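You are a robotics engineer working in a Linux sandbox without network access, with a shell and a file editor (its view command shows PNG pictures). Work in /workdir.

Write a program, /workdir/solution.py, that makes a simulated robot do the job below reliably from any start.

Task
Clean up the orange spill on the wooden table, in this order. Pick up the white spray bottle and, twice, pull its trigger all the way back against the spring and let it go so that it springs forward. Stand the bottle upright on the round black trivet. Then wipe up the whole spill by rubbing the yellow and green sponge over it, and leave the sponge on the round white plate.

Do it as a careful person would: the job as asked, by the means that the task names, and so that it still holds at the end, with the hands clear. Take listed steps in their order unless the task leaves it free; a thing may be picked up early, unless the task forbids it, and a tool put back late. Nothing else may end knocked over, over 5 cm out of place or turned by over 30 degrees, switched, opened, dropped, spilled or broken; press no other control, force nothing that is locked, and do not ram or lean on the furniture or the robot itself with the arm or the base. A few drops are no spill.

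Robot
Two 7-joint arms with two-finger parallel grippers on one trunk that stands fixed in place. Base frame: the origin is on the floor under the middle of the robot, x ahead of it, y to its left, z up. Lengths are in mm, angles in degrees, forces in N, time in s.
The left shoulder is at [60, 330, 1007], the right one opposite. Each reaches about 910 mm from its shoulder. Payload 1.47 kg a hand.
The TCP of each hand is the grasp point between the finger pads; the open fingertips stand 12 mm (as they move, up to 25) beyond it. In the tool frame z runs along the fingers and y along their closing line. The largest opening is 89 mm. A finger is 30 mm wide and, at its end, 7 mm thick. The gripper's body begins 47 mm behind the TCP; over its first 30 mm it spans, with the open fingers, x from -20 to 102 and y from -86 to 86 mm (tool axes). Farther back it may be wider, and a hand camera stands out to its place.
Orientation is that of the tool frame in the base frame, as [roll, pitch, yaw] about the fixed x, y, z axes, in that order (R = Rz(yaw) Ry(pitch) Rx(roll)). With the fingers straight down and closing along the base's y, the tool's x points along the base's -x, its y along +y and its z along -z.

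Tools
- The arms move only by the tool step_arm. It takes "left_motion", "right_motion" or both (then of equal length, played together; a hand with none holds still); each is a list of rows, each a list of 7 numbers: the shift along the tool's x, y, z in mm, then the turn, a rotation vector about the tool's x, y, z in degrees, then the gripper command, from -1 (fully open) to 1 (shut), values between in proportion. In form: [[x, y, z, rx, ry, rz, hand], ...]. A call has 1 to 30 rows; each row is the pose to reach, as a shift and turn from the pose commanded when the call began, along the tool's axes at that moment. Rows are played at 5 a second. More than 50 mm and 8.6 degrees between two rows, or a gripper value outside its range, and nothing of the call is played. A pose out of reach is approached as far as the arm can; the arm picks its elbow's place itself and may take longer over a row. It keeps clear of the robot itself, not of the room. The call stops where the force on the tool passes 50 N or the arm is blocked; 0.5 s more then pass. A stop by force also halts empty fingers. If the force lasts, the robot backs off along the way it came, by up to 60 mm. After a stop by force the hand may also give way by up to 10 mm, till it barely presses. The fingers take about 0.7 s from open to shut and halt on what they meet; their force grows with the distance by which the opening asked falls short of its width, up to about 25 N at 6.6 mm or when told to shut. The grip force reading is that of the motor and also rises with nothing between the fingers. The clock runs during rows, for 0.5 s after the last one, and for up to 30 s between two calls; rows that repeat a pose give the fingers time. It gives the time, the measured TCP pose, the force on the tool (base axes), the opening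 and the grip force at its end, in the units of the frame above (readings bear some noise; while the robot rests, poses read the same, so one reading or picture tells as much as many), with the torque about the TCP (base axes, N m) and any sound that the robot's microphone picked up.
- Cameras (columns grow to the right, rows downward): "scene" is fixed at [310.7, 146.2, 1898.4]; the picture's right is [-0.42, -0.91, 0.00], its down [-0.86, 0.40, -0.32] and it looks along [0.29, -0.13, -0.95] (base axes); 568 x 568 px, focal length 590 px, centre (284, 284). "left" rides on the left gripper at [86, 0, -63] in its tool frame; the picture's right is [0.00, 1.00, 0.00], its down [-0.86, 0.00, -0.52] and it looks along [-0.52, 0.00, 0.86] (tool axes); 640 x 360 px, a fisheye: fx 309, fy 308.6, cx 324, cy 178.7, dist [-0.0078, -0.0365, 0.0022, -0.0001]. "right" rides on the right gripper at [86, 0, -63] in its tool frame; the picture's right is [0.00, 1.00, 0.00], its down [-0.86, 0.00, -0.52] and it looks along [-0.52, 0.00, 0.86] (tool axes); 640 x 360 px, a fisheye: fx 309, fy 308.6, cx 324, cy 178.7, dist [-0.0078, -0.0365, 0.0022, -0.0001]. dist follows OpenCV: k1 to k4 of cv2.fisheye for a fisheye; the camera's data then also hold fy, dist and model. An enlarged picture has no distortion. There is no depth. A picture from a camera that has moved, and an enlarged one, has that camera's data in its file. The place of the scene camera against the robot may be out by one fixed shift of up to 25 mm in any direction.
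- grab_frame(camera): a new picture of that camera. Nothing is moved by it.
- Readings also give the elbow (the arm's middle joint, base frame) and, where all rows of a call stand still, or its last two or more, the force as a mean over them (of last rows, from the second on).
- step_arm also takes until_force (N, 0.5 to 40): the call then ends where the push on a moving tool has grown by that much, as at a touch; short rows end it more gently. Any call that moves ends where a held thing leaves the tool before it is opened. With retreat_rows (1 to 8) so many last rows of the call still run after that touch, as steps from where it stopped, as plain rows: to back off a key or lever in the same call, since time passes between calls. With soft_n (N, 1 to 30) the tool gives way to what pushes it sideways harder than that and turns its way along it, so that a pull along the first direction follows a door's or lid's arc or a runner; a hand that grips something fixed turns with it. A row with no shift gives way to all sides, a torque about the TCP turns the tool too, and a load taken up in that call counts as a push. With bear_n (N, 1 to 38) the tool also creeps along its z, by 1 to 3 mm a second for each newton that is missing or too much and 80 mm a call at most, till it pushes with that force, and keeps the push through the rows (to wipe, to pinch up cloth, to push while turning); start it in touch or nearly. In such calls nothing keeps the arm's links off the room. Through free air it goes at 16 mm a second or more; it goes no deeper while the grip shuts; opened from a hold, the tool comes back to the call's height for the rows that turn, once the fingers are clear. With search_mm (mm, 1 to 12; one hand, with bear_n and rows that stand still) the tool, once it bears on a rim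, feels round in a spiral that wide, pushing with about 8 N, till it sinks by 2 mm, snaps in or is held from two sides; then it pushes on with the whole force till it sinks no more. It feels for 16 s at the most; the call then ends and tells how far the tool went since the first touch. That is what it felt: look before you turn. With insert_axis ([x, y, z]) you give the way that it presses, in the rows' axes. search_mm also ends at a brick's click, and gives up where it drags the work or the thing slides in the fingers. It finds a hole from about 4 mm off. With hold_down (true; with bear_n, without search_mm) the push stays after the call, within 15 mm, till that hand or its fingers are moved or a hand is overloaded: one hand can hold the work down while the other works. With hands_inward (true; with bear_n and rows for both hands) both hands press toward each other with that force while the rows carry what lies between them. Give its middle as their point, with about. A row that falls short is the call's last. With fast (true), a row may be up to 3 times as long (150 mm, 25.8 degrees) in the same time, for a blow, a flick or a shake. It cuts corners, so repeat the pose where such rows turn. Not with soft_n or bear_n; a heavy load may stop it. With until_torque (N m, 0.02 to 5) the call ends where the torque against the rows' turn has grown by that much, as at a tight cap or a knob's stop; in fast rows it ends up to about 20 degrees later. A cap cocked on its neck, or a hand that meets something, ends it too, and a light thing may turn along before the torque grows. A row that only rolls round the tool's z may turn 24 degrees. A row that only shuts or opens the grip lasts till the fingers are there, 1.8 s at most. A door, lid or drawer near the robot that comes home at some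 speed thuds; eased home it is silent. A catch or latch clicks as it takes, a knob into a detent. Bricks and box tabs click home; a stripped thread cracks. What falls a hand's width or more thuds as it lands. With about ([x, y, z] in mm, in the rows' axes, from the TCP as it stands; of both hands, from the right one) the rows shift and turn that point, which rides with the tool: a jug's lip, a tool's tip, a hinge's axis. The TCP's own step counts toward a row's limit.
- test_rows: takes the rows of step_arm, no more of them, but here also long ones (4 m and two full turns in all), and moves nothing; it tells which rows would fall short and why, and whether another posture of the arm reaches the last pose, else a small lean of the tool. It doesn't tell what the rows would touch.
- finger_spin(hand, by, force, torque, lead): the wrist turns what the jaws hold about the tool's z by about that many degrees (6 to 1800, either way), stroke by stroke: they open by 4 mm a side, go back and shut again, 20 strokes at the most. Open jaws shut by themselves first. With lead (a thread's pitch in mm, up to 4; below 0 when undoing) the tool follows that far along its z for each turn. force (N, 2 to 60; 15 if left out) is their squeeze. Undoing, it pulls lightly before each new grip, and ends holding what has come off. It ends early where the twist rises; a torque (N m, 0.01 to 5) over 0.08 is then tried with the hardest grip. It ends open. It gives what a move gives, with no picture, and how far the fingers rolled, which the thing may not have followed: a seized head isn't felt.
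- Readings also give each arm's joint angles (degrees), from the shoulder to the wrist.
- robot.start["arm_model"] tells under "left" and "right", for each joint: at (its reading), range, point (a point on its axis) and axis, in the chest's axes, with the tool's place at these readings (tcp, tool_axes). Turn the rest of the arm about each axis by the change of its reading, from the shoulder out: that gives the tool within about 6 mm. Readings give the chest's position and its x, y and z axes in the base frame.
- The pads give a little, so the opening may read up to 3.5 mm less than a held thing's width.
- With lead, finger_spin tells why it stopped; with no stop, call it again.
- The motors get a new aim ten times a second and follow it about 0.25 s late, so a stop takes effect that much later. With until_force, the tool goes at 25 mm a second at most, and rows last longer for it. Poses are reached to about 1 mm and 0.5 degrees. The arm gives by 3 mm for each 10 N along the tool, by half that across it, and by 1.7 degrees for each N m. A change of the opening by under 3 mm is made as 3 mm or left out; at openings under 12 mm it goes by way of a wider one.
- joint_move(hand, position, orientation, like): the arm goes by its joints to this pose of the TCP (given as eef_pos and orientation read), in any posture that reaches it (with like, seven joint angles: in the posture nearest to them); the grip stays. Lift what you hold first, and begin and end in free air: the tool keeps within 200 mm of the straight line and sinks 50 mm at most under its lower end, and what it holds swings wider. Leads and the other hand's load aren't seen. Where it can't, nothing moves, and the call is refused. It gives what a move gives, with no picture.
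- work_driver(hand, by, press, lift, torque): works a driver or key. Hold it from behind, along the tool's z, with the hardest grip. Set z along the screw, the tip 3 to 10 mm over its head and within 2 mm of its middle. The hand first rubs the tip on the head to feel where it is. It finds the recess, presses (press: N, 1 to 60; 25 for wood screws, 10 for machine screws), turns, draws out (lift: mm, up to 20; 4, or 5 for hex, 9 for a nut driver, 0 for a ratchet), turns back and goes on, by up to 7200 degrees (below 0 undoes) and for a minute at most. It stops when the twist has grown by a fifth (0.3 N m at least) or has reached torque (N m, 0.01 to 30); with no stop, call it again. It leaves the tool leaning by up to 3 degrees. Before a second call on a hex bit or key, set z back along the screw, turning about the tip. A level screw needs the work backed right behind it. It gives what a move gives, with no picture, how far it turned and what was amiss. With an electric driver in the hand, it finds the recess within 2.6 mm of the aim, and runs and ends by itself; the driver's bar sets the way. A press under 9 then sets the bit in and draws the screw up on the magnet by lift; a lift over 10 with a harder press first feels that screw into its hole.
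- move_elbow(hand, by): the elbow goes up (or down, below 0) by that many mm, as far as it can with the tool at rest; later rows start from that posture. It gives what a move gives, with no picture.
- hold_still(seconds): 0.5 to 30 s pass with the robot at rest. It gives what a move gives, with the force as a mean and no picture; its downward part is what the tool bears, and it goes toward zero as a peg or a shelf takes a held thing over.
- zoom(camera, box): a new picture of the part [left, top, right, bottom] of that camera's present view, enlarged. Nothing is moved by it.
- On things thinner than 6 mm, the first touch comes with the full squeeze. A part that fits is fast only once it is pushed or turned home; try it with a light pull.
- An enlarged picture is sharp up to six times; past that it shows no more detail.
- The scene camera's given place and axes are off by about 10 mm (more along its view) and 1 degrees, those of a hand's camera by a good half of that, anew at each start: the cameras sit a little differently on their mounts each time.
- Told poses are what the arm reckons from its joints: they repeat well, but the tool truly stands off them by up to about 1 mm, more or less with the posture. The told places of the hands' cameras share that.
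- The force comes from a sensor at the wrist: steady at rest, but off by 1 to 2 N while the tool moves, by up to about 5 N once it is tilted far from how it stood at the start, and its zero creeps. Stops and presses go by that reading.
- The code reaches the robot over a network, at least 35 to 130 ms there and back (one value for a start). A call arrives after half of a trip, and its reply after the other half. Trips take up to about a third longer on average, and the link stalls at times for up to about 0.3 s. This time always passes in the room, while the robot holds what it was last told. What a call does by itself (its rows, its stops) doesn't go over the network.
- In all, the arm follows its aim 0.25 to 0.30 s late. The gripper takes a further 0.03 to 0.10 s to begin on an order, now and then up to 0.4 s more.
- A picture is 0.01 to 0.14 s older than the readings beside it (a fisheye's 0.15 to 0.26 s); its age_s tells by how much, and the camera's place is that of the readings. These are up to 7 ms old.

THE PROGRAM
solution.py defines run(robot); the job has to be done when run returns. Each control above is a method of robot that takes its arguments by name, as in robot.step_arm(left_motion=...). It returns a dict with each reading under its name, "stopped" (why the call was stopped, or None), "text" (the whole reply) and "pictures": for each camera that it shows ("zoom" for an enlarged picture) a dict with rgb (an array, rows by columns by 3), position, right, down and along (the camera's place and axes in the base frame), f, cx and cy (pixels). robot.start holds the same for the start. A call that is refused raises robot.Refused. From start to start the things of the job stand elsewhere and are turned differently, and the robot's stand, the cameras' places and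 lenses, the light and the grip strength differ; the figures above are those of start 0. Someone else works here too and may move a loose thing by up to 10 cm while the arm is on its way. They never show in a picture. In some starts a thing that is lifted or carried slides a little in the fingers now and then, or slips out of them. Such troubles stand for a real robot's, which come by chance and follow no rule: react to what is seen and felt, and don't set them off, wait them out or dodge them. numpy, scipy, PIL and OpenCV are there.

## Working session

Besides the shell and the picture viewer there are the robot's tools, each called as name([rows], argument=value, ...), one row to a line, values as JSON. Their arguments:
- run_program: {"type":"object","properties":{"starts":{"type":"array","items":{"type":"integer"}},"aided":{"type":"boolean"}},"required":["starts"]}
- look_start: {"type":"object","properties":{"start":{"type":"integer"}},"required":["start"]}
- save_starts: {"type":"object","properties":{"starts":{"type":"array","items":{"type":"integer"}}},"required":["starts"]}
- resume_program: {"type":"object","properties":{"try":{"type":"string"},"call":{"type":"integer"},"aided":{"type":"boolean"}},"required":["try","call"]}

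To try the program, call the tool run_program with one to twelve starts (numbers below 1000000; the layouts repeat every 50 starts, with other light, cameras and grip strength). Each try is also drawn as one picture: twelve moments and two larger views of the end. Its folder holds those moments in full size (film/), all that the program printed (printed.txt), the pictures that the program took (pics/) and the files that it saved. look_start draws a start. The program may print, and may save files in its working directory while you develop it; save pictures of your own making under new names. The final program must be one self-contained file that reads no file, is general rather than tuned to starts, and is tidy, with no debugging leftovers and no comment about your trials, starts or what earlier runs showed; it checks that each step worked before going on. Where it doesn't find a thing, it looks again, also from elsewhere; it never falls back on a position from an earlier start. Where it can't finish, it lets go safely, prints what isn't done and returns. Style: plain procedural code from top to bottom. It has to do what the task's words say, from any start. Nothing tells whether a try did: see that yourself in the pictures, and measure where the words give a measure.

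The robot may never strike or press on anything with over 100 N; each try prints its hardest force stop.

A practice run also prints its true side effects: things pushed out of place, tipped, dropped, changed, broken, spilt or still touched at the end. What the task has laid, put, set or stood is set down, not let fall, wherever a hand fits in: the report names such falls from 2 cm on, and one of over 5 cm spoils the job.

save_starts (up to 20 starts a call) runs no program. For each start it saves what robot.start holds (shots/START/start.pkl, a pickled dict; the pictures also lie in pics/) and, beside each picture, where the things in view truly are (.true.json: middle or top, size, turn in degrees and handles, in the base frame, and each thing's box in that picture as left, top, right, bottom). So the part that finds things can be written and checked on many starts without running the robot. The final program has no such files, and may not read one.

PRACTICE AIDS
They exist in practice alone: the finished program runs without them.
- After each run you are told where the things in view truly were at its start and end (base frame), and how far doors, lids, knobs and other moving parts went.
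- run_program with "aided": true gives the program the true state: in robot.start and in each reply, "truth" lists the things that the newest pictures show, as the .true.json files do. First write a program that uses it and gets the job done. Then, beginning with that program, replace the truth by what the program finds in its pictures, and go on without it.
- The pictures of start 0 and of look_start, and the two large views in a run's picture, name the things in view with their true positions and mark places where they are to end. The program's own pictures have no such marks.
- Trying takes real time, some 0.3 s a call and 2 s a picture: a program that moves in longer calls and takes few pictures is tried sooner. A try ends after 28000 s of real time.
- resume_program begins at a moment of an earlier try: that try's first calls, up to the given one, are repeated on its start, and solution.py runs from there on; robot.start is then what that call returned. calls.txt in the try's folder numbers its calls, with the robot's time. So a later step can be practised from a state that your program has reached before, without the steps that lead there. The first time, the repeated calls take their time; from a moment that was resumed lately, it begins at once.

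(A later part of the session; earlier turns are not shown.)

```bash
cd /workdir; cut -c1-230 runs/010_start12/log.txt
```

```text
  .1 t1 s l [368, 134, 1250, 180, 90] j[45, -12, -10, 81, -2, 110, -146] F[0.0, 0.1, 0.0] gap 88.7/0.1  
  .1 t1 s r [333, -622, 1250, 180, 90] j[-35, -4, -11, 73, -1, 111, 134] F[0.4, -0.2, -0.4] gap 88.7/0.2  
  .2 t4 j l [440, 260, 1250, -35, 28] j[4, -50, -4, 138, 42, 45, -53] F[0.1, 0.3, 0.3] gap 88.7/0.0  
  .3 t8 j r [440, -260, 1249, 35, 28] j[4, -50, -5, 138, 42, 45, -53] F[-2.4, -0.5, -2.0] gap 88.7/0.1  
> survey call 3
   .4 t9 s l [440, 260, 1250, -35, 28] j[4, -50, -4, 138, 42, 44, -53] F[0.1, 0.4, 0.1] gap 88.7/0.1  
   .4 t9 s r [440, -260, 1251, 35, 28] j[4, -50, -4, 138, 41, 45, -53] F[-2.8, -0.5, -2.0] gap 88.7/0.2  
   .5 t14 s l [380, 221, 1250, -170, 90] j[41, -17, -16, 85, -5, 111, -146] F[0.0, 0.1, -0.1] gap 88.7/0.1  
   .5 t14 s r [380, -220, 1250, 170, 90] j[41, -17, -15, 85, -5, 111, -146] F[-0.6, 0.0, -0.3] gap 88.7/0.2  
   .9 t18 s l [450, 249, 1230, -110, 55] j[24, -1, -33, 79, 34, 116, -108] F[0.0, 0.0, 0.0] gap 88.7/0.0  
   .9 t18 s r [450, -251, 1231, 110, 55] j[24, -1, -33, 79, 34, 116, -108] F[0.2, -0.5, -0.2] gap 88.7/0.1  
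   .13 t21 s l [560, 300, 1250, -65, 25] j[17, -8, -36, 101, 60, 81, -90] F[-0.1, -0.1, 0.2] gap 88.7/0.1  
   .13 t21 s r [560, -300, 1250, 65, 25] j[17, -9, -36, 101, 60, 81, -91] F[-1.7, -0.2, -1.6] gap 88.7/0.2  
   .17 t24 s l [440, 261, 1249, -35, 28] j[2, -50, -4, 138, 43, 45, -54] F[0.1, 0.4, 0.1] gap 88.7/0.2  
   .17 t24 s r [440, -260, 1250, 35, 28] j[2, -50, -4, 137, 43, 46, -54] F[-2.9, 0.0, -1.6] gap 88.7/0.0  
< survey [view view view view view view view view]  
< calibrate {left:[2.6, 0.8, 0.0, -0.4, -0.1, -0.4] right:[-1.2, 4.3, 4.6, -0.3, -0.1, -0.2]} 860.8  
< find_spill spill([651.  49. 861.] n 1040 size [60. 76.  0.] lvl 0.53)  
< find_trivet [756.0, -388.0, 878.8]  truth [760.0, -384.0, 869.0] -8.0 0 score 0.45/0.19
< find_bottle bottle(foot [ 562.6 -165.9  860.8] yaw 87 lean 0.0 m 0.74 s 4623)  truth [562.0, -162.0, 995.0] 86.0 0 
  .21 t35 s l [440, 260, 1250, -35, 28] j[3, -50, -4, 138, 43, 46, -54] F[0.1, 0.3, 0.2] gap 88.7/0.1  
> pick_up_bottle call 21
   .22 t37 s r [558, -236, 1192, 87, 45] j[19, 5, -31, 85, 48, 96, -96] F[-0.8, -0.8, -0.2] gap 88.7/0.0  
 < find_bottle bottle(foot [ 561.8 -166.2  860.8] yaw 86 lean 0.0 m 0.79 s 1341)  truth [562.0, -162.0, 995.0] 86.0 0 
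   .26 t40 s r [559, -201, 1156, 86, 45] j[22, 3, -28, 94, 46, 87, -96] F[-0.7, -1.1, -0.9] gap 88.7/0.1  
 < find_bottle bottle(foot [ 561.4 -165.5  860.8] yaw 85 lean 0.0 m 0.85 s 1887)  truth [562.0, -162.0, 995.0] 86.0 0 
   .30 t43 s r [561, -165, 1121, 86, 45] j[25, 2, -25, 100, 47, 79, -96] F[-0.7, -0.9, -0.8] gap 88.7/0.1  
   .34 t46 s r [561, -166, 1121, 85, 45] j[25, 2, -25, 101, 47, 78, -96] F[-1.2, -1.3, 0.4] gap 23.9/27.9  
   .35 t48 s r [562, -166, 1160, 85, 45] j[24, 2, -25, 94, 46, 83, -92] F[-0.8, -0.9, -8.7] gap 23.9/27.8  
< pick_up_bottle True  
> pull_trigger call 35
   .36 t52 s r [562, -167, 1161, 10, 45] j[1, -21, 16, 126, 0, 29, 9] F[-2.2, 0.4, -9.4] gap 23.9/27.6  
   .37 t54 s l [549, -37, 1126, -80, 0] j[41, 5, -22, 118, 108, 67, -126] F[0.2, 0.5, 0.6] gap 88.7/0.1  
 < check_hold True  rel [0.6, -0.0, -1.4] truth [566.0, -165.0, 1034.0] 11.0 0 
   .40 t57 s l [559, -107, 1108, -80, 0] j[43, 14, -18, 111, 115, 63, -129] F[0.3, 0.6, 0.6] gap 88.7/0.1  
 < check_hold True  rel [0.7, -0.0, -1.3] truth [566.0, -165.0, 1034.0] 11.0 0 
   .43 t60 s l [570, -166, 1107, -80, 0] j[46, 21, -15, 101, 119, 58, -128] F[0.1, 0.4, 0.5] gap 88.7/0.0  
 < check_hold True  rel [0.5, -0.0, 0.4] truth [566.0, -165.0, 1034.0] 11.0 0 
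   .46 t63 s l [572, -161, 1106, -79, 0] j[45, 21, -15, 101, 119, 58, -128] F[0.9, 3.5, 0.3] gap 52.8/26.9  
 < check_hold True  rel [1.0, -0.0, 0.0] truth [568.0, -169.0, 1035.0] 10.0 0 
 < trigger_angle 20  gap 52.8 truth 20.0 
   .49 t66 s l [570, -165, 1107, -80, 0] j[45, 21, -15, 101, 119, 58, -128] F[-0.1, 0.3, 0.2] gap 88.7/0.0  
 < check_hold True  rel [0.6, -0.0, 0.1] truth [567.0, -166.0, 1034.0] 10.0 0 
 < trigger_angle -2  gap 88.7 truth -0.0 
   .52 t69 s l [573, -162, 1106, -79, 0] j[45, 21, -15, 101, 119, 58, -128] F[0.7, 3.7, 0.1] gap 52.8/27.7  
 < check_hold True  rel [0.6, 0.0, -0.1] truth [569.0, -169.0, 1035.0] 10.0 1 
 < trigger_angle 18  gap 52.8 truth 20.0 
   .55 t73 s l [573, -161, 1105, -79, 0] j[45, 21, -15, 101, 119, 58, -128] F[0.0, 0.5, 0.2] gap 88.7/0.1  
 < check_hold True  rel [1.5, 0.0, 0.3] truth [568.0, -166.0, 1034.0] 10.0 1 
 < trigger_angle 0  gap 88.7 truth -0.0 
   .58 t76 s l [547, -41, 1107, -79, 0] j[38, 7, -19, 119, 110, 68, -130] F[0.0, 0.5, 0.0] gap 88.7/0.0  
   .59 t77 s l [550, -38, 1104, -80, 0] j[38, 7, -19, 119, 110, 68, -129] F[0.0, 0.4, 0.2] gap 88.7/0.1  
   .60 t80 s l [438, 261, 1248, -35, 28] j[3, -51, -4, 138, 43, 45, -54] F[0.0, 0.3, 0.1] gap 88.7/0.0  
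   .61 t81 s l [440, 260, 1249, -35, 28] j[3, -50, -4, 138, 42, 45, -53] F[0.1, 0.3, 0.0] gap 88.7/0.2  
< pull_trigger True  
> stand_on_trivet call 61
   .62 t84 s r [661, -274, 1161, 15, 46] j[3, -4, 0, 109, 15, 33, -21] F[-2.1, -0.6, -9.4] gap 23.9/28.1  
   .63 t86 s l [580, 4, 1232, -66, 12] j[33, -5, -11, 109, 87, 43, -98] F[-0.3, 0.5, 0.3] gap 88.7/0.1  
 < check_hold True  rel [1.8, 0.0, -2.3] truth [663.0, -273.0, 1035.0] 15.0 1 
 < find_trivet [758.0, -390.0, 878.8]  truth [760.0, -384.0, 869.0] -8.0 0 score 0.37/0.19
   .67 t91 s r [760, -390, 1159, 5, 45] j[-2, 15, -5, 87, 16, 35, -21] F[-2.4, -0.4, -9.2] gap 23.9/28.3  
   .68 t92 s l [583, 3, 1230, -66, 12] j[33, -4, -11, 109, 87, 43, -99] F[0.1, 0.4, -0.2] gap 88.7/0.2  
 < check_hold True  rel [2.6, 0.0, -2.2] truth [765.0, -390.0, 1033.0] 5.0 1 
 < find_trivet [758.0, -374.0, 878.8]  truth [760.0, -384.0, 869.0] -8.0 0 score 0.26/0.19
   .72 t94 s r [761, -373, 1159, 6, 46] j[-2, 15, -4, 86, 16, 36, -21] F[-2.5, -0.1, -9.3] gap 23.9/28.2  
   .73 t95 s l [578, 17, 1230, -65, 12] j[32, -6, -11, 111, 87, 43, -99] F[0.2, 0.4, 0.0] gap 88.7/0.1  
 < check_hold True  rel [3.7, 0.0, -2.9] truth [765.0, -374.0, 1033.0] 6.0 0 
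 < find_trivet [750.0, -358.0, 878.8]  truth [760.0, -384.0, 869.0] -8.0 0 score 0.20/0.19
   .77 t98 s r [754, -357, 1158, 8, 46] j[-1, 13, -4, 89, 16, 35, -21] F[-2.1, 0.1, -9.3] gap 23.9/27.8  
   .78 t99 s l [568, 31, 1230, -65, 12] j[31, -9, -12, 114, 86, 43, -98] F[0.1, 0.5, 0.0] gap 88.7/0.1  
 < check_hold True  rel [3.4, 0.0, -3.7] truth [758.0, -358.0, 1032.0] 7.0 0 
 < find_trivet [760.0, -388.0, 878.8]  truth [760.0, -384.0, 869.0] -8.0 0 score 0.23/0.19
   .82 t102 s r [763, -388, 1158, 5, 46] j[-3, 16, -4, 85, 16, 36, -21] F[-2.4, 0.0, -9.2] gap 23.9/27.8  
   .83 t103 s l [582, 4, 1230, -66, 12] j[32, -4, -10, 109, 88, 42, -99] F[-0.3, 0.7, 0.0] gap 88.7/0.0  
 < check_hold True  rel [3.4, 0.0, -2.7] truth [767.0, -387.0, 1032.0] 5.0 0 
 < find_trivet [750.0, -372.0, 878.8]  truth [760.0, -384.0, 869.0] -8.0 0 score 0.26/0.19
   .87 t106 s r [753, -372, 1158, 6, 45] j[-2, 13, -4, 90, 16, 34, -21] F[-2.1, -0.3, -9.1] gap 23.9/28.3  
   .88 t107 s l [572, 20, 1231, -65, 12] j[32, -7, -11, 112, 86, 43, -98] F[0.0, 0.6, 0.1] gap 88.7/0.0  
 < check_hold True  rel [3.2, 0.0, -3.4] truth [759.0, -371.0, 1032.0] 6.0 1 
 < find_trivet [756.0, -380.0, 878.8]  truth [760.0, -384.0, 869.0] -8.0 0 score 0.21/0.19
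   .92 t109 s r [759, -380, 1158, 7, 46] j[-2, 15, -4, 86, 16, 36, -22] F[-2.1, 0.0, -9.7] gap 23.9/28.0  
    .93 t112 s r [759, -379, 1139, 7, 45] j[-2, 15, -4, 90, 17, 33, -23] F[-1.8, -0.4, -6.2] gap 23.9/28.0 STOP stopped in row 9 (right hand): the force on the tool changed by as much as was asked; the  
 < lower True  
   .94 t114 s r [759, -379, 1139, 7, 46] j[-2, 15, -4, 89, 17, 33, -23] F[-2.3, -0.2, -1.1] gap 88.7/0.1  
   .95 t115 s r [682, -388, 1218, 7, 46] j[-3, 0, -5, 95, 15, 42, -22] F[-2.0, 0.0, -1.5] gap 88.7/0.0  
< stand_on_trivet True  
< find_bottle bottle(foot [ 759.3 -384.1  878.8] yaw 6 lean 0.0 m 0.70 s 856)  truth [763.0, -382.0, 1013.0] 6.0 0 
< find_trivet [758.0, -388.0, 878.8]  truth [760.0, -384.0, 869.0] -8.0 0 score 0.40/0.19
  .99 t120 s l [440, 260, 1250, -35, 28] j[3, -50, -4, 138, 42, 45, -54] F[0.0, 0.4, -0.3] gap 88.7/0.1  
  .99 t120 s r [440, -260, 1250, 35, 28] j[10, -51, -8, 138, 36, 42, -49] F[-2.5, -0.5, -1.7] gap 88.7/0.0  
< find_sponge {top:[522.0, 104.0, 892.8] heading:144}  truth [523.0, 106.0, 876.0]   score 0.89/0.35
< find_plate [542.0, 302.0, 866.8]  truth [542.0, 303.0, 870.0] -158.0 0 score 0.79/0.40
> pick_up_sponge call 102
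   .103 t125 s l [491, 125, 998, -36, 70] j[-7, -15, 29, 132, 18, 42, -24] F[0.1, 0.3, -0.5] gap 88.7/0.0  
 < find_sponge {top:[522.0, 104.0, 892.8] heading:144}  truth [523.0, 106.0, 876.0]   score 0.90/0.35
   .106 t127 s l [508, 114, 940, -36, 70] j[-8, -5, 32, 133, 12, 32, -20] F[0.0, 0.4, 0.0] gap 88.7/0.1  
 < find_sponge {top:[522.0, 104.0, 892.8] heading:144}  truth [523.0, 106.0, 876.0]   score 0.89/0.35
   .109 t131 s l [522, 104, 894, -36, 70] j[-7, 4, 32, 133, 5, 24, -15] F[-0.1, 0.4, -0.4] gap 88.7/0.1  
   .110 t132 s l [522, 104, 896, -36, 70] j[-7, 4, 32, 133, 5, 24, -15] F[-1.0, 1.1, 3.7] gap 46.4/7.4  
 < holds_sponge True  
< pick_up_sponge True  
> rub call 112
   .113 t135 s l [522, 104, 933, -36, 70] j[-7, -1, 32, 131, 9, 31, -17] F[0.0, 0.4, -0.4] gap 45.6/5.6  
   .114 t137 s l [628, 30, 935, -28, 70] j[5, 23, 26, 101, -16, 38, 10] F[-0.2, 0.5, -0.4] gap 45.6/6.0  
   .115 t138 s l [627, 30, 935, -25, 70] j[6, 23, 25, 101, -17, 38, 14] F[0.2, 0.5, -0.5] gap 45.6/5.9  
    .116 t142 s l [628, 30, 900, -25, 70] j[5, 26, 26, 103, -20, 34, 16] F[-0.1, 0.6, 1.1] gap 46.0/6.9 STOP stopped in row 15 (left hand): the force on the tool changed by as much as was asked; the  
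 < lower True  
   .117 t148 s l [645, 30, 894, -26, 70] j[6, 30, 24, 99, -21, 35, 15] F[-2.2, -0.5, 4.2] gap 46.0/7.7  
   .118 t151 s l [654, 45, 894, -26, 69] j[5, 30, 24, 99, -20, 34, 12] F[0.5, -3.0, 5.2] gap 46.4/7.7  
   .119 t152 s l [654, 48, 929, -25, 70] j[4, 27, 25, 97, -17, 39, 11] F[0.1, 0.5, -0.7] gap 45.6/5.5  
   .120 t153 s l [654, 45, 936, -25, 69] j[4, 26, 25, 97, -17, 39, 11] F[0.1, 0.5, -0.7] gap 45.6/5.8  
   .121 t156 s l [670, 168, 934, -15, 69] j[-5, 20, 22, 105, -12, 36, 8] F[0.2, 0.5, -0.5] gap 45.6/5.5  
 < holds_sponge True  
 < spill_left [[] 1.00]  
< rub True  
> lay_on_plate call 124
   .125 t158 s l [670, 168, 935, -15, 69] j[-5, 20, 22, 105, -12, 36, 8] F[0.2, 0.7, -0.4] gap 45.6/6.3  
   .126 t161 s l [542, 302, 935, -4, 69] j[-14, -8, 17, 138, 5, 29, -4] F[0.1, 0.5, -0.6] gap 45.6/5.8  
 < holds_sponge True  
 < find_plate [542.0, 302.0, 866.8]  truth [542.0, 303.0, 870.0] -158.0 0 score 0.66/0.40
    .130 t165 s l [542, 302, 907, -4, 69] j[-14, -4, 18, 140, 4, 24, -3] F[-0.2, 0.4, 0.5] gap 46.0/5.8 STOP stopped in row 12 (left hand): the force on the tool changed by as much as was asked; the  
 < lower True  
   .131 t167 s l [542, 302, 906, -4, 69] j[-14, -4, 18, 140, 3, 23, -2] F[0.2, 0.5, -0.3] gap 88.7/0.0  
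   .132 t169 s l [503, 304, 1009, -4, 69] j[-12, -22, 14, 138, 8, 43, -6] F[-0.1, 0.4, -0.4] gap 88.7/0.1  
< lay_on_plate True  
  .133 t171 s l [441, 260, 1250, -35, 28] j[15, -51, -11, 139, 31, 40, -46] F[0.1, 0.6, 0.1] gap 88.7/0.0  
< find_sponge {top:[542.0, 302.0, 892.8] heading:177}  truth [542.0, 302.0, 882.0]   score 0.64/0.35
< find_plate [542.0, 300.0, 866.8]  truth [542.0, 303.0, 870.0] -158.0 0 score 0.79/0.40
  .137 t175 s l [440, 260, 1250, -35, 28] j[15, -51, -11, 139, 31, 40, -46] F[0.2, 0.7, -0.1] gap 88.7/0.1  
  .137 t175 s r [440, -261, 1249, 35, 28] j[10, -51, -8, 138, 36, 42, -49] F[-2.6, -0.4, -1.8] gap 88.7/0.0  
Done: two pulls, bottle on the trivet, spill wiped up, sponge on the plate.
```

run_program(starts=[50,51,53,54,55,56,57,58,59,60,61,63], aided=true)

```text
start 50: the program ran to its end; ended at 157 s after 117 calls; force stops 0; side effects: none; picture: runs/011_start50/film.png
truly, at the start (base frame, mm): spray bottle middle [624.0, -77.0, 995.0], turned 61.0 degrees; spray bottle trigger middle [606.0, -109.0, 1085.0], turned to -0.0 degrees (shut 0.0, open 20.0); trivet middle [552.0, -294.0, 869.0], turned -72.0 degrees; sponge middle [495.0, 216.0, 876.0]; side plate middle [714.0, 286.0, 870.0], turned 14.0 degrees
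truly, at the end (base frame, mm): spray bottle middle [554.0, -297.0, 1013.0], turned 14.0 degrees; spray bottle trigger middle [518.0, -306.0, 1103.0], turned to -0.0 degrees (shut 0.0, open 20.0); trivet middle [552.0, -294.0, 869.0], turned -72.0 degrees; sponge middle [711.0, 283.0, 882.0]; side plate middle [714.0, 286.0, 870.0], turned 14.0 degrees
truly, parts that move: spray bottle trigger turns from 0 (shut) to 20 (open) degrees: -0 at the start, -0 to 20 on the way, -0 at the end; hot plate dial turns from 0 (shut) to -240 (open) degrees: -0 at the start, -0 to -0 on the way, -0 at the end
Done: two pulls, bottle on the trivet, spill wiped up, sponge on the plate.

start 51: the program ran to its end; ended at 166 s after 116 calls; force stops 0; side effects: none; picture: runs/011_start51/film.png
truly, at the start (base frame, mm): spray bottle middle [677.0, -125.0, 995.0], turned 94.0 degrees; spray bottle trigger middle [680.0, -161.0, 1085.0], turned to -0.0 degrees (shut 0.0, open 20.0); trivet middle [566.0, -298.0, 869.0], turned -82.0 degrees; sponge middle [500.0, -67.0, 876.0]; side plate middle [705.0, 188.0, 870.0], turned 75.0 degrees
truly, at the end (base frame, mm): spray bottle middle [564.0, -299.0, 1013.0], turned 13.0 degrees; spray bottle trigger middle [528.0, -307.0, 1103.0], turned to -0.0 degrees (shut 0.0, open 20.0); trivet middle [566.0, -298.0, 869.0], turned -82.0 degrees; sponge middle [706.0, 187.0, 882.0]; side plate middle [705.0, 188.0, 870.0], turned 75.0 degrees
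truly, parts that move: spray bottle trigger turns from 0 (shut) to 20 (open) degrees: -0 at the start, -0 to 20 on the way, -0 at the end; hot plate dial turns from 0 (shut) to -240 (open) degrees: -0 at the start, -0 to -0 on the way, -0 at the end
Done: two pulls, bottle on the trivet, spill wiped up, sponge on the plate.

start 53: the program ran to its end; ended at 153 s after 116 calls; force stops 0; side effects: none; picture: runs/011_start53/film.png
truly, at the start (base frame, mm): spray bottle middle [502.0, -54.0, 995.0], turned 173.0 degrees; spray bottle trigger middle [539.0, -59.0, 1085.0], turned to -0.0 degrees (shut 0.0, open 20.0); trivet middle [580.0, -384.0, 869.0], turned 81.0 degrees; sponge middle [456.0, 225.0, 876.0]; side plate middle [658.0, 360.0, 870.0], turned 111.0 degrees
truly, at the end (base frame, mm): spray bottle middle [586.0, -385.0, 1013.0], turned -176.0 degrees; spray bottle trigger middle [623.0, -383.0, 1103.0], turned to -0.0 degrees (shut 0.0, open 20.0); trivet middle [580.0, -384.0, 869.0], turned 81.0 degrees; sponge middle [656.0, 362.0, 882.0]; side plate middle [658.0, 360.0, 870.0], turned 111.0 degrees
truly, parts that move: spray bottle trigger turns from 0 (shut) to 20 (open) degrees: -0 at the start, -0 to 20 on the way, -0 at the end; hot plate dial turns from 0 (shut) to -240 (open) degrees: -0 at the start, -0 to -0 on the way, -0 at the end
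Done: two pulls, bottle on the trivet, spill wiped up, sponge on the plate.

start 54: the program ran to its end; ended at 205 s after 157 calls; force stops 0; side effects: none; picture: runs/011_start54/film.png
truly, at the start (base frame, mm): spray bottle middle [648.0, -71.0, 995.0], turned -140.0 degrees; spray bottle trigger middle [676.0, -47.0, 1085.0], turned to -0.0 degrees (shut 0.0, open 20.0); trivet middle [515.0, -335.0, 869.0], turned 113.0 degrees; sponge middle [511.0, -43.0, 876.0]; side plate middle [654.0, 255.0, 870.0], turned -98.0 degrees
truly, at the end (base frame, mm): spray bottle middle [521.0, -337.0, 1013.0], turned -171.0 degrees; spray bottle trigger middle [557.0, -332.0, 1103.0], turned to -0.0 degrees (shut 0.0, open 20.0); trivet middle [515.0, -335.0, 869.0], turned 113.0 degrees; sponge middle [654.0, 254.0, 882.0]; side plate middle [654.0, 255.0, 870.0], turned -98.0 degrees
truly, parts that move: spray bottle trigger turns from 0 (shut) to 20 (open) degrees: -0 at the start, -0 to 20 on the way, -0 at the end; hot plate dial turns from 0 (shut) to -240 (open) degrees: -0 at the start, -0 to -0 on the way, -0 at the end
Done: two pulls, bottle on the trivet, spill wiped up, sponge on the plate.

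start 55: the program ran to its end; ended at 145 s after 111 calls; force stops 0; side effects: sponge was laid on the spill, not wiped over it; picture: runs/011_start55/film.png
truly, at the start (base frame, mm): spray bottle middle [529.0, 8.0, 995.0], turned 164.0 degrees; spray bottle trigger middle [565.0, -2.0, 1085.0], turned to -0.0 degrees (shut 0.0, open 20.0); trivet middle [722.0, -336.0, 869.0], turned 101.0 degrees; sponge middle [493.0, 132.0, 876.0]; side plate middle [528.0, 407.0, 870.0], turned 108.0 degrees
truly, at the end (base frame, mm): spray bottle middle [728.0, -336.0, 1013.0], turned -171.0 degrees; spray bottle trigger middle [764.0, -330.0, 1103.0], turned to -0.0 degrees (shut 0.0, open 20.0); trivet middle [722.0, -336.0, 869.0], turned 101.0 degrees; sponge middle [493.0, 132.0, 876.0]; side plate middle [528.0, 407.0, 870.0], turned 108.0 degrees
truly, parts that move: spray bottle trigger turns from 0 (shut) to 20 (open) degrees: -0 at the start, -0 to 20 on the way, -0 at the end
Stopped because the trivet isn't to be seen. Not done: stand the bottle on the trivet; wipe up the spill; leave the sponge on the plate

start 56: the program ran to its end; ended at 159 s after 116 calls; force stops 0; side effects: none; picture: runs/011_start56/film.png
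truly, at the start (base frame, mm): spray bottle middle [530.0, -186.0, 995.0], turned -20.0 degrees; spray bottle trigger middle [495.0, -174.0, 1085.0], turned to -0.0 degrees (shut 0.0, open 20.0); trivet middle [568.0, -480.0, 869.0], turned 22.0 degrees; sponge middle [447.0, 48.0, 876.0]; side plate middle [631.0, 264.0, 870.0], turned -73.0 degrees
truly, at the end (base frame, mm): spray bottle middle [568.0, -480.0, 1013.0], turned -7.0 degrees; spray bottle trigger middle [532.0, -476.0, 1103.0], turned to -0.0 degrees (shut 0.0, open 20.0); trivet middle [568.0, -480.0, 869.0], turned 22.0 degrees; sponge middle [627.0, 262.0, 882.0]; side plate middle [631.0, 264.0, 870.0], turned -73.0 degrees
truly, parts that move: spray bottle trigger turns from 0 (shut) to 20 (open) degrees: -0 at the start, -0 to 20 on the way, -0 at the end; hot plate dial turns from 0 (shut) to -240 (open) degrees: -0 at the start, -0 to -0 on the way, -0 at the end
Done: two pulls, bottle on the trivet, spill wiped up, sponge on the plate.

start 57: the program ran to its end; ended at 170 s after 132 calls; force stops 0; side effects: none; picture: runs/011_start57/film.png
truly, at the start (base frame, mm): spray bottle middle [506.0, -104.0, 995.0], turned -25.0 degrees; spray bottle trigger middle [472.0, -89.0, 1085.0], turned to -0.0 degrees (shut 0.0, open 20.0); trivet middle [522.0, -309.0, 869.0], turned -45.0 degrees; sponge middle [514.0, 54.0, 876.0]; side plate middle [602.0, 358.0, 870.0], turned 120.0 degrees
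truly, at the end (base frame, mm): spray bottle middle [522.0, -300.0, 1013.0], turned 13.0 degrees; spray bottle trigger middle [487.0, -308.0, 1103.0], turned to -0.0 degrees (shut 0.0, open 20.0); trivet middle [522.0, -309.0, 869.0], turned -45.0 degrees; sponge middle [602.0, 358.0, 882.0]; side plate middle [602.0, 358.0, 870.0], turned 120.0 degrees
truly, parts that move: spray bottle trigger turns from 0 (shut) to 20 (open) degrees: -0 at the start, -0 to 20 on the way, -0 at the end; hot plate dial turns from 0 (shut) to -240 (open) degrees: -0 at the start, -0 to -0 on the way, -0 at the end
Done: two pulls, bottle on the trivet, spill wiped up, sponge on the plate.

start 58: the program ran to its end; ended at 173 s after 131 calls; force stops 0; side effects: none; picture: runs/011_start58/film.png
truly, at the start (base frame, mm): spray bottle middle [558.0, -75.0, 995.0], turned 58.0 degrees; spray bottle trigger middle [539.0, -106.0, 1085.0], turned to -0.0 degrees (shut 0.0, open 20.0); trivet middle [578.0, -292.0, 869.0], turned 104.0 degrees; sponge middle [443.0, 105.0, 876.0]; side plate middle [595.0, 345.0, 870.0], turned -126.0 degrees
truly, at the end (base frame, mm): spray bottle middle [582.0, -292.0, 1013.0], turned 13.0 degrees; spray bottle trigger middle [546.0, -301.0, 1103.0], turned to -0.0 degrees (shut 0.0, open 20.0); trivet middle [578.0, -292.0, 869.0], turned 104.0 degrees; sponge middle [594.0, 344.0, 882.0]; side plate middle [595.0, 345.0, 870.0], turned -126.0 degrees
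truly, parts that move: spray bottle trigger turns from 0 (shut) to 20 (open) degrees: -0 at the start, -0 to 20 on the way, -0 at the end; hot plate dial turns from 0 (shut) to -240 (open) degrees: -0 at the start, -0 to -0 on the way, -0 at the end
Done: two pulls, bottle on the trivet, spill wiped up, sponge on the plate.

start 59: the program ran to its end; ended at 121 s after 95 calls; force stops 0; side effects: sponge was laid on the spill, not wiped over it; picture: runs/011_start59/film.png
truly, at the start (base frame, mm): spray bottle middle [500.0, -132.0, 995.0], turned -99.0 degrees; spray bottle trigger middle [506.0, -95.0, 1085.0], turned to -0.0 degrees (shut 0.0, open 20.0); trivet middle [504.0, -412.0, 869.0], turned 110.0 degrees; sponge middle [482.0, 60.0, 876.0]; side plate middle [599.0, 282.0, 870.0], turned -131.0 degrees
truly, at the end (base frame, mm): spray bottle middle [512.0, -411.0, 1013.0], turned 180.0 degrees; spray bottle trigger middle [549.0, -411.0, 1103.0], turned to -0.0 degrees (shut 0.0, open 20.0); trivet middle [504.0, -412.0, 869.0], turned 110.0 degrees; sponge middle [482.0, 60.0, 876.0]; side plate middle [599.0, 282.0, 870.0], turned -131.0 degrees
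truly, parts that move: spray bottle trigger turns from 0 (shut) to 20 (open) degrees: -0 at the start, -0 to 20 on the way, -0 at the end
Stopped because the bottle can't be brought over the trivet. Not done: stand the bottle on the trivet; wipe up the spill; leave the sponge on the plate

start 60: the program ran to its end; ended at 176 s after 133 calls; force stops 0; side effects: none; picture: runs/011_start60/film.png
truly, at the start (base frame, mm): spray bottle middle [494.0, -163.0, 995.0], turned 142.0 degrees; spray bottle trigger middle [523.0, -185.0, 1085.0], turned to -0.0 degrees (shut 0.0, open 20.0); trivet middle [473.0, -431.0, 869.0], turned -80.0 degrees; sponge middle [465.0, -53.0, 876.0]; side plate middle [573.0, 223.0, 870.0], turned 66.0 degrees
truly, at the end (base frame, mm): spray bottle middle [478.0, -433.0, 1013.0], turned 176.0 degrees; spray bottle trigger middle [515.0, -436.0, 1103.0], turned to -0.0 degrees (shut 0.0, open 20.0); trivet middle [473.0, -431.0, 869.0], turned -80.0 degrees; sponge middle [572.0, 222.0, 882.0]; side plate middle [573.0, 223.0, 870.0], turned 66.0 degrees
truly, parts that move: spray bottle trigger turns from 0 (shut) to 20 (open) degrees: -0 at the start, -0 to 20 on the way, -0 at the end; hot plate dial turns from 0 (shut) to -240 (open) degrees: -0 at the start, -0 to -0 on the way, -0 at the end
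Done: two pulls, bottle on the trivet, spill wiped up, sponge on the plate.

start 61: the program ran to its end; ended at 183 s after 138 calls; force stops 0; side effects: none; picture: runs/011_start61/film.png
truly, at the start (base frame, mm): spray bottle middle [641.0, -76.0, 995.0], turned 79.0 degrees; spray bottle trigger middle [634.0, -112.0, 1085.0], turned to -0.0 degrees (shut 0.0, open 20.0); trivet middle [484.0, -285.0, 869.0], turned -2.0 degrees; sponge middle [448.0, 110.0, 876.0]; side plate middle [595.0, 375.0, 870.0], turned 119.0 degrees
truly, at the end (base frame, mm): spray bottle middle [492.0, -284.0, 1013.0], turned 16.0 degrees; spray bottle trigger middle [457.0, -294.0, 1103.0], turned to -0.0 degrees (shut 0.0, open 20.0); trivet middle [484.0, -285.0, 869.0], turned -2.0 degrees; sponge middle [594.0, 375.0, 882.0]; side plate middle [595.0, 375.0, 870.0], turned 119.0 degrees
truly, parts that move: spray bottle trigger turns from 0 (shut) to 20 (open) degrees: -0 at the start, -0 to 20 on the way, -0 at the end; hot plate dial turns from 0 (shut) to -240 (open) degrees: -0 at the start, -0 to -0 on the way, -0 at the end
Done: two pulls, bottle on the trivet, spill wiped up, sponge on the plate.

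start 63: the program ran to its end; ended at 119 s after 80 calls; force stops 0; side effects: sponge was laid on the spill, not wiped over it; spray bottle was let fall 4 cm into its place; picture: runs/011_start63/film.png
truly, at the start (base frame, mm): spray bottle middle [627.0, -192.0, 995.0], turned -145.0 degrees; spray bottle trigger middle [657.0, -171.0, 1085.0], turned to -0.0 degrees (shut 0.0, open 20.0); trivet middle [617.0, -470.0, 869.0], turned -165.0 degrees; sponge middle [507.0, 50.0, 876.0]; side plate middle [705.0, 249.0, 870.0], turned -98.0 degrees
truly, at the end (base frame, mm): spray bottle middle [685.0, 65.0, 995.0], turned -142.0 degrees; spray bottle trigger middle [714.0, 87.0, 1085.0], turned to -0.0 degrees (shut 0.0, open 20.0); trivet middle [617.0, -470.0, 869.0], turned -165.0 degrees; sponge middle [507.0, 50.0, 876.0]; side plate middle [705.0, 249.0, 870.0], turned -98.0 degrees
truly, parts that move: spray bottle trigger turns from 0 (shut) to 20 (open) degrees: -0 at the start, -0 to 20 on the way, -0 at the end
Stopped because an arm can't reach its goal. Not done: stand the bottle on the trivet; wipe up the spill; leave the sponge on the plate
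```

```bash
cd /workdir; for s in 55 59; do echo == $s; grep -v '^ *\.[0-9]' runs/011_start$s/log.txt | cut -c1-200; done
```

```text
== 55
> survey call 3
< survey [view view view view view view view view]  
< calibrate {left:[1.7, 5.7, 1.8, 0.1, 0.6, 0.1] right:[4.8, -0.0, -7.0, -0.2, 0.5, 0.3]} 860.7  
< find_spill spill([652. 102. 861.] n 950 size [56. 74.  0.] lvl 0.51)  
< find_trivet [722.0, -336.0, 878.7]  truth [722.0, -336.0, 869.0] -79.0 0 score 0.43/0.19
< find_bottle bottle(foot [526.1   9.4 860.7] yaw -17 lean 0.0 m 0.79 s 5988)  truth [529.0, 8.0, 995.0] -16.0 0 
> pick_up_bottle call 21
 < find_bottle bottle(foot [524.9   8.1 860.7] yaw -15 lean 0.0 m 0.75 s 1228)  truth [529.0, 8.0, 995.0] -16.0 0 
 < find_bottle bottle(foot [524.9   6.8 860.7] yaw -14 lean 0.0 m 0.82 s 1699)  truth [529.0, 8.0, 995.0] -16.0 0 
< pick_up_bottle True  
> pull_trigger call 35
 < check_hold True  rel [-0.3, 0.0, 0.6] truth [528.0, 8.0, 1034.0] 20.0 0 
 < check_hold True  rel [-0.1, 0.0, 0.9] truth [528.0, 8.0, 1034.0] 20.0 0 
 < check_hold True  rel [0.0, 0.0, 2.4] truth [528.0, 8.0, 1034.0] 20.0 0 
 < check_hold True  rel [0.1, 0.0, 2.1] truth [530.0, 5.0, 1035.0] 20.0 1 
 < trigger_angle 18  gap 52.8 truth 20.0 
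 < check_hold True  rel [0.0, 0.0, 1.7] truth [529.0, 8.0, 1034.0] 20.0 1 
 < trigger_angle -2  gap 88.8 truth -0.0 
 < check_hold True  rel [0.4, 0.0, 2.6] truth [531.0, 5.0, 1035.0] 20.0 1 
 < trigger_angle 18  gap 52.8 truth 20.0 
 < check_hold True  rel [0.0, 0.0, 1.9] truth [530.0, 8.0, 1034.0] 20.0 1 
 < trigger_angle -2  gap 88.8 truth -0.0 
< pull_trigger True  
> stand_on_trivet call 59
 < check_hold True  rel [-1.0, 0.0, 0.0] truth [651.0, -205.0, 1036.0] 22.0 0 
 < find_trivet [724.0, -336.0, 878.7]  truth [722.0, -336.0, 869.0] -79.0 0 score 0.41/0.19
 < check_hold True  rel [-1.1, 0.0, 0.9] truth [730.0, -335.0, 1034.0] 9.0 2 
 < find_trivet [724.0, -336.0, 878.7]  truth [722.0, -336.0, 869.0] -79.0 0 score 0.21/0.19
 < lower True  
< stand_on_trivet True  
< find_bottle bottle(foot [ 724.6 -337.5  878.7] yaw 10 lean 0.0 m 0.75 s 915)  truth [728.0, -336.0, 1013.0] 9.0 0 
< find_trivet None  truth [722.0, -336.0, 869.0] -79.0 0 score 0.09/0.19
> survey call 76
< survey [view view view view view view view view]  
< find_trivet None  truth [722.0, -336.0, 869.0] -79.0 0 score 0.15/0.19
> survey call 93
< survey [view view view view view view view view]  
< find_trivet None  truth [722.0, -336.0, 869.0] -79.0 0 score 0.14/0.19
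> let_go call 110
< let_go None  
Stopped because the trivet isn't to be seen. Not done: stand the bottle on the trivet; wipe up the spill; leave the sponge on the plate
== 59
> survey call 3
< survey [view view view view view view view view]  
< calibrate {left:[-2.4, 4.5, -1.7, -0.7, -0.5, 0.7] right:[-1.7, -1.0, -0.2, -0.1, -0.8, 0.1]} 861.3  
< find_spill spill([603.   0. 861.] n 1129 size [64. 78.  0.] lvl 0.54)  
< find_trivet [504.0, -414.0, 879.3]  truth [504.0, -412.0, 869.0] -70.0 0 score 0.45/0.19
< find_bottle bottle(foot [ 501.  -134.7  861.3] yaw 82 lean 0.0 m 0.72 s 3987)  truth [500.0, -132.0, 995.0] 81.0 0 
> pick_up_bottle call 21
 < find_bottle bottle(foot [ 500.6 -136.   861.3] yaw 81 lean 0.0 m 0.78 s 1299)  truth [500.0, -132.0, 995.0] 81.0 0 
 < find_bottle bottle(foot [ 500.3 -134.   861.3] yaw 80 lean 0.0 m 0.82 s 1751)  truth [500.0, -132.0, 995.0] 81.0 0 
< pick_up_bottle True  
> pull_trigger call 35
 < check_hold True  rel [2.0, 0.0, -0.0] truth [502.0, -134.0, 1034.0] 8.0 0 
 < check_hold True  rel [2.3, 0.0, 0.8] truth [502.0, -134.0, 1034.0] 8.0 0 
 < check_hold True  rel [2.3, -0.0, 2.0] truth [502.0, -134.0, 1034.0] 8.0 0 
 < check_hold True  rel [2.5, 0.0, 2.1] truth [503.0, -137.0, 1034.0] 8.0 1 
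 < trigger_angle 18  gap 52.9 truth 20.0 
 < check_hold True  rel [2.2, 0.0, 2.3] truth [503.0, -134.0, 1034.0] 8.0 1 
 < trigger_angle -2  gap 88.8 truth -0.0 
 < check_hold True  rel [2.6, 0.0, 2.6] truth [505.0, -137.0, 1034.0] 7.0 2 
 < trigger_angle 20  gap 52.9 truth 20.0 
 < check_hold True  rel [2.3, 0.0, 2.1] truth [504.0, -134.0, 1034.0] 8.0 1 
 < trigger_angle -2  gap 88.8 truth -0.0 
< pull_trigger True  
> stand_on_trivet call 59
 < check_hold True  rel [2.2, 0.0, -0.6] truth [508.0, -264.0, 1036.0] 18.0 0 
 < find_trivet [504.0, -414.0, 879.3]  truth [504.0, -412.0, 869.0] -70.0 0 score 0.26/0.19
 < check_hold True  rel [0.7, 0.0, -1.0] truth [510.0, -414.0, 1035.0] -1.0 1 
 < find_trivet [504.0, -396.0, 879.3]  truth [504.0, -412.0, 869.0] -70.0 0 score 0.26/0.19
 < check_hold True  rel [0.5, 0.0, -1.5] truth [509.0, -397.0, 1033.0] 1.0 1 
 < find_trivet [506.0, -412.0, 879.3]  truth [504.0, -412.0, 869.0] -70.0 0 score 0.22/0.19
 < check_hold True  rel [-0.5, 0.0, -2.3] truth [513.0, -413.0, 1032.0] 0.0 2 
 < find_trivet [504.0, -394.0, 879.3]  truth [504.0, -412.0, 869.0] -70.0 0 score 0.24/0.19
 < check_hold True  rel [0.4, 0.0, -2.6] truth [510.0, -395.0, 1032.0] 1.0 3 
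 < find_trivet [506.0, -410.0, 879.3]  truth [504.0, -412.0, 869.0] -70.0 0 score 0.22/0.19
 < check_hold True  rel [0.3, 0.0, -2.3] truth [511.0, -410.0, 1031.0] 0.0 1 
 < find_trivet [510.0, -384.0, 879.3]  truth [504.0, -412.0, 869.0] -70.0 0 score 0.24/0.19
> let_go call 89
 > put_bottle_back call 89
  < lower True  
 < put_bottle_back None  
< let_go None  
Stopped because the bottle can't be brought over the trivet. Not done: stand the bottle on the trivet; wipe up the spill; leave the sponge on the plate
```

```bash
cd /workdir; cut -c1-220 runs/011_start63/log.txt | sed -n '16,200p'
```

```text
< survey [view view view view view view view view]  
< calibrate {left:[-0.2, -4.6, 10.1, -0.4, -0.4, -0.1] right:[2.6, -0.0, 8.7, 0.4, 0.0, 0.3]} 861.3  
< find_spill spill([653.   0. 861.] n 1075 size [62. 78.  0.] lvl 0.54)  
< find_trivet [616.0, -472.0, 879.3]  truth [617.0, -470.0, 869.0] 15.0 0 score 0.51/0.19
< find_bottle bottle(foot [ 624.9 -194.4  861.3] yaw 34 lean 0.0 m 0.66 s 3231)  truth [627.0, -192.0, 995.0] 35.0 0 
  .21 t34 s l [440, 260, 1251, -35, 28] j[2, -50, -4, 137, 43, 46, -54] F[-0.3, 0.3, -0.1] gap 88.8/0.0  
> pick_up_bottle call 21
   .22 t35 s r [566, -234, 1192, 35, 45] j[0, -19, 3, 117, 32, 46, -46] F[-0.9, -0.2, 0.2] gap 88.8/0.1  
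 < find_bottle bottle(foot [ 624.  -195.8  861.3] yaw 35 lean 0.0 m 0.73 s 1293)  truth [627.0, -192.0, 995.0] 35.0 0 
   .26 t39 s r [595, -216, 1157, 35, 45] j[2, -14, 4, 118, 34, 39, -48] F[-0.4, -0.2, -0.2] gap 88.8/0.2  
 < find_bottle bottle(foot [ 625.1 -196.   861.3] yaw 36 lean 0.0 m 0.81 s 1811)  truth [627.0, -192.0, 995.0] 35.0 0 
   .30 t42 s r [625, -195, 1121, 37, 45] j[4, -7, 5, 116, 36, 35, -51] F[-0.2, -0.2, -0.3] gap 88.8/0.1  
   .34 t45 s r [625, -195, 1121, 37, 45] j[4, -6, 5, 116, 36, 35, -51] F[-1.5, 0.0, -0.3] gap 24.0/27.4  
   .35 t47 s r [625, -197, 1161, 37, 45] j[3, -7, 5, 111, 32, 40, -47] F[-0.7, -0.1, -8.2] gap 24.0/27.8  
< pick_up_bottle True  
> pull_trigger call 35
   .36 t49 s r [626, -199, 1162, 12, 45] j[-4, -10, 16, 116, 4, 29, -1] F[-0.1, -0.1, -8.3] gap 24.0/27.9  
   .37 t52 s l [609, -70, 1127, -78, 0] j[34, 17, -15, 104, 111, 65, -124] F[-0.1, -0.1, 0.0] gap 88.8/0.1  
 < check_hold True  rel [-0.4, -0.0, -0.2] truth [630.0, -197.0, 1035.0] 12.0 0 
   .40 t55 s l [623, -138, 1107, -78, 0] j[37, 26, -12, 94, 115, 60, -124] F[-0.3, 0.7, -0.3] gap 88.8/0.0  
 < check_hold True  rel [-0.4, -0.0, 0.2] truth [630.0, -197.0, 1035.0] 12.0 0 
   .43 t58 s l [636, -196, 1106, -78, 0] j[42, 34, -13, 82, 117, 55, -121] F[-0.4, 0.5, -0.1] gap 88.8/0.1  
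 < check_hold True  rel [-0.0, 0.0, 2.3] truth [630.0, -197.0, 1035.0] 12.0 0 
   .46 t61 s l [638, -193, 1106, -78, 0] j[42, 34, -13, 82, 117, 54, -121] F[-0.4, 3.4, -0.2] gap 52.8/27.8  
 < check_hold True  rel [-0.4, 0.0, 1.1] truth [632.0, -200.0, 1036.0] 11.0 1 
 < trigger_angle 18  gap 52.8 truth 20.0 
   .49 t64 s l [636, -196, 1106, -78, 0] j[42, 34, -13, 82, 117, 55, -121] F[-0.1, 0.1, 0.3] gap 88.8/0.0  
 < check_hold True  rel [-0.5, 0.0, 1.9] truth [631.0, -197.0, 1035.0] 12.0 0 
 < trigger_angle 0  gap 88.8 truth -0.0 
   .52 t66 s l [638, -193, 1105, -78, 0] j[42, 34, -13, 82, 117, 55, -121] F[0.2, 3.3, -0.1] gap 52.8/27.4  
 < check_hold True  rel [-0.1, 0.0, 1.1] truth [633.0, -201.0, 1036.0] 11.0 1 
 < trigger_angle 18  gap 52.8 truth 20.0 
   .55 t69 s l [636, -196, 1106, -78, 0] j[42, 34, -13, 82, 117, 54, -121] F[-0.2, 0.0, -0.1] gap 88.8/0.1  
 < check_hold True  rel [0.2, 0.0, 2.3] truth [631.0, -198.0, 1035.0] 12.0 1 
 < trigger_angle 0  gap 88.8 truth -0.0 
   .58 t73 s l [609, -70, 1106, -78, 0] j[34, 18, -15, 105, 112, 66, -126] F[-0.4, 0.2, 0.2] gap 88.8/0.1  
   .59 t76 s l [441, 261, 1250, -35, 28] j[4, -50, -4, 138, 42, 45, -54] F[-0.6, 0.5, 0.4] gap 88.8/0.0  
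< pull_trigger True  
> stand_on_trivet call 59
   .60 t80 s r [626, -323, 1164, 11, 47] j[-5, -12, 4, 115, 16, 35, -21] F[-0.2, 0.0, -8.1] gap 24.0/27.5  
   .61 t83 s l [506, -55, 1232, -75, 12] j[38, -9, -8, 114, 87, 44, -99] F[-0.4, 0.1, -0.1] gap 88.8/0.2  
 < check_hold True  rel [0.2, 0.0, -1.1] truth [627.0, -322.0, 1037.0] 10.0 1 
 < find_trivet [618.0, -472.0, 879.3]  truth [617.0, -470.0, 869.0] 15.0 0 score 0.27/0.19
   .65 t88 s r [618, -473, 1160, -4, 45] j[-12, -10, -4, 116, 15, 30, -22] F[-0.3, 0.2, -8.0] gap 24.0/28.2  
   .66 t89 s l [508, -57, 1230, -75, 12] j[38, -8, -8, 113, 87, 44, -99] F[-0.1, 0.2, -0.1] gap 88.8/0.1  
 < check_hold True  rel [0.7, -0.0, -2.8] truth [624.0, -473.0, 1033.0] -5.0 1 
 < find_trivet [712.0, 206.0, 879.3]  truth [617.0, -470.0, 869.0] 15.0 0 score 0.22/0.19
   .70 t97 s r [675, -59, 1159, 29, 45] j[7, 8, 17, 96, 3, 31, -7] F[-0.2, -0.2, -8.5] gap 24.0/28.0  
   .71 t102 s r [695, 74, 1159, 39, 45] j[-10, 45, 72, 68, -54, 50, 17] F[-0.5, -0.2, -8.2] gap 24.0/28.2  
   .72 t103 s r [695, 75, 1159, 39, 45] j[-10, 45, 72, 68, -54, 50, 17] F[-0.3, -0.5, -8.2] gap 24.0/27.9  
   .73 t104 s r [695, 75, 1159, 39, 45] j[-10, 45, 72, 68, -54, 50, 17] F[-0.4, -0.4, -8.3] gap 24.0/27.9  
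> let_go call 73
 > put_bottle_back call 73
    .75 t106 s r [695, 75, 1159, 39, 45] j[-11, 49, 79, 67, -62, 54, 19] F[-0.1, -0.2, -8.2] gap 24.0/28.1  
     .76 t107 s r [695, 75, 1159, 39, 45] j[-11, 49, 79, 67, -62, 54, 19] F[-0.3, -0.1, -8.0] gap 24.0/27.7  
  < lower False  
    .77 t108 s r [694, 75, 1160, 39, 45] j[-11, 49, 79, 67, -62, 54, 19] F[-0.3, 0.0, -0.3] gap 88.8/0.0  
    .78 t111 s r [634, 26, 1238, 39, 45] j[-28, 40, 92, 76, -54, 59, 18] F[-0.2, -0.1, 0.0] gap 88.8/0.1  
 < put_bottle_back None  
   .79 t114 s l [439, 260, 1251, -35, 28] j[4, -50, -5, 138, 41, 45, -53] F[0.2, 0.0, -0.8] gap 88.8/0.1  
   .79 t114 s r [439, -259, 1248, 35, 28] j[-101, 82, 144, 136, -58, 57, 18] F[-0.4, 0.3, -0.7] gap 88.8/0.1  
   .80 t119 j r [440, -260, 1250, 35, 28] j[4, -50, -5, 138, 41, 45, -53] F[-0.3, -0.1, -0.5] gap 88.8/0.0  
< let_go None  
Stopped because an arm can't reach its goal. Not done: stand the bottle on the trivet; wipe up the spill; leave the sponge on the plate
```

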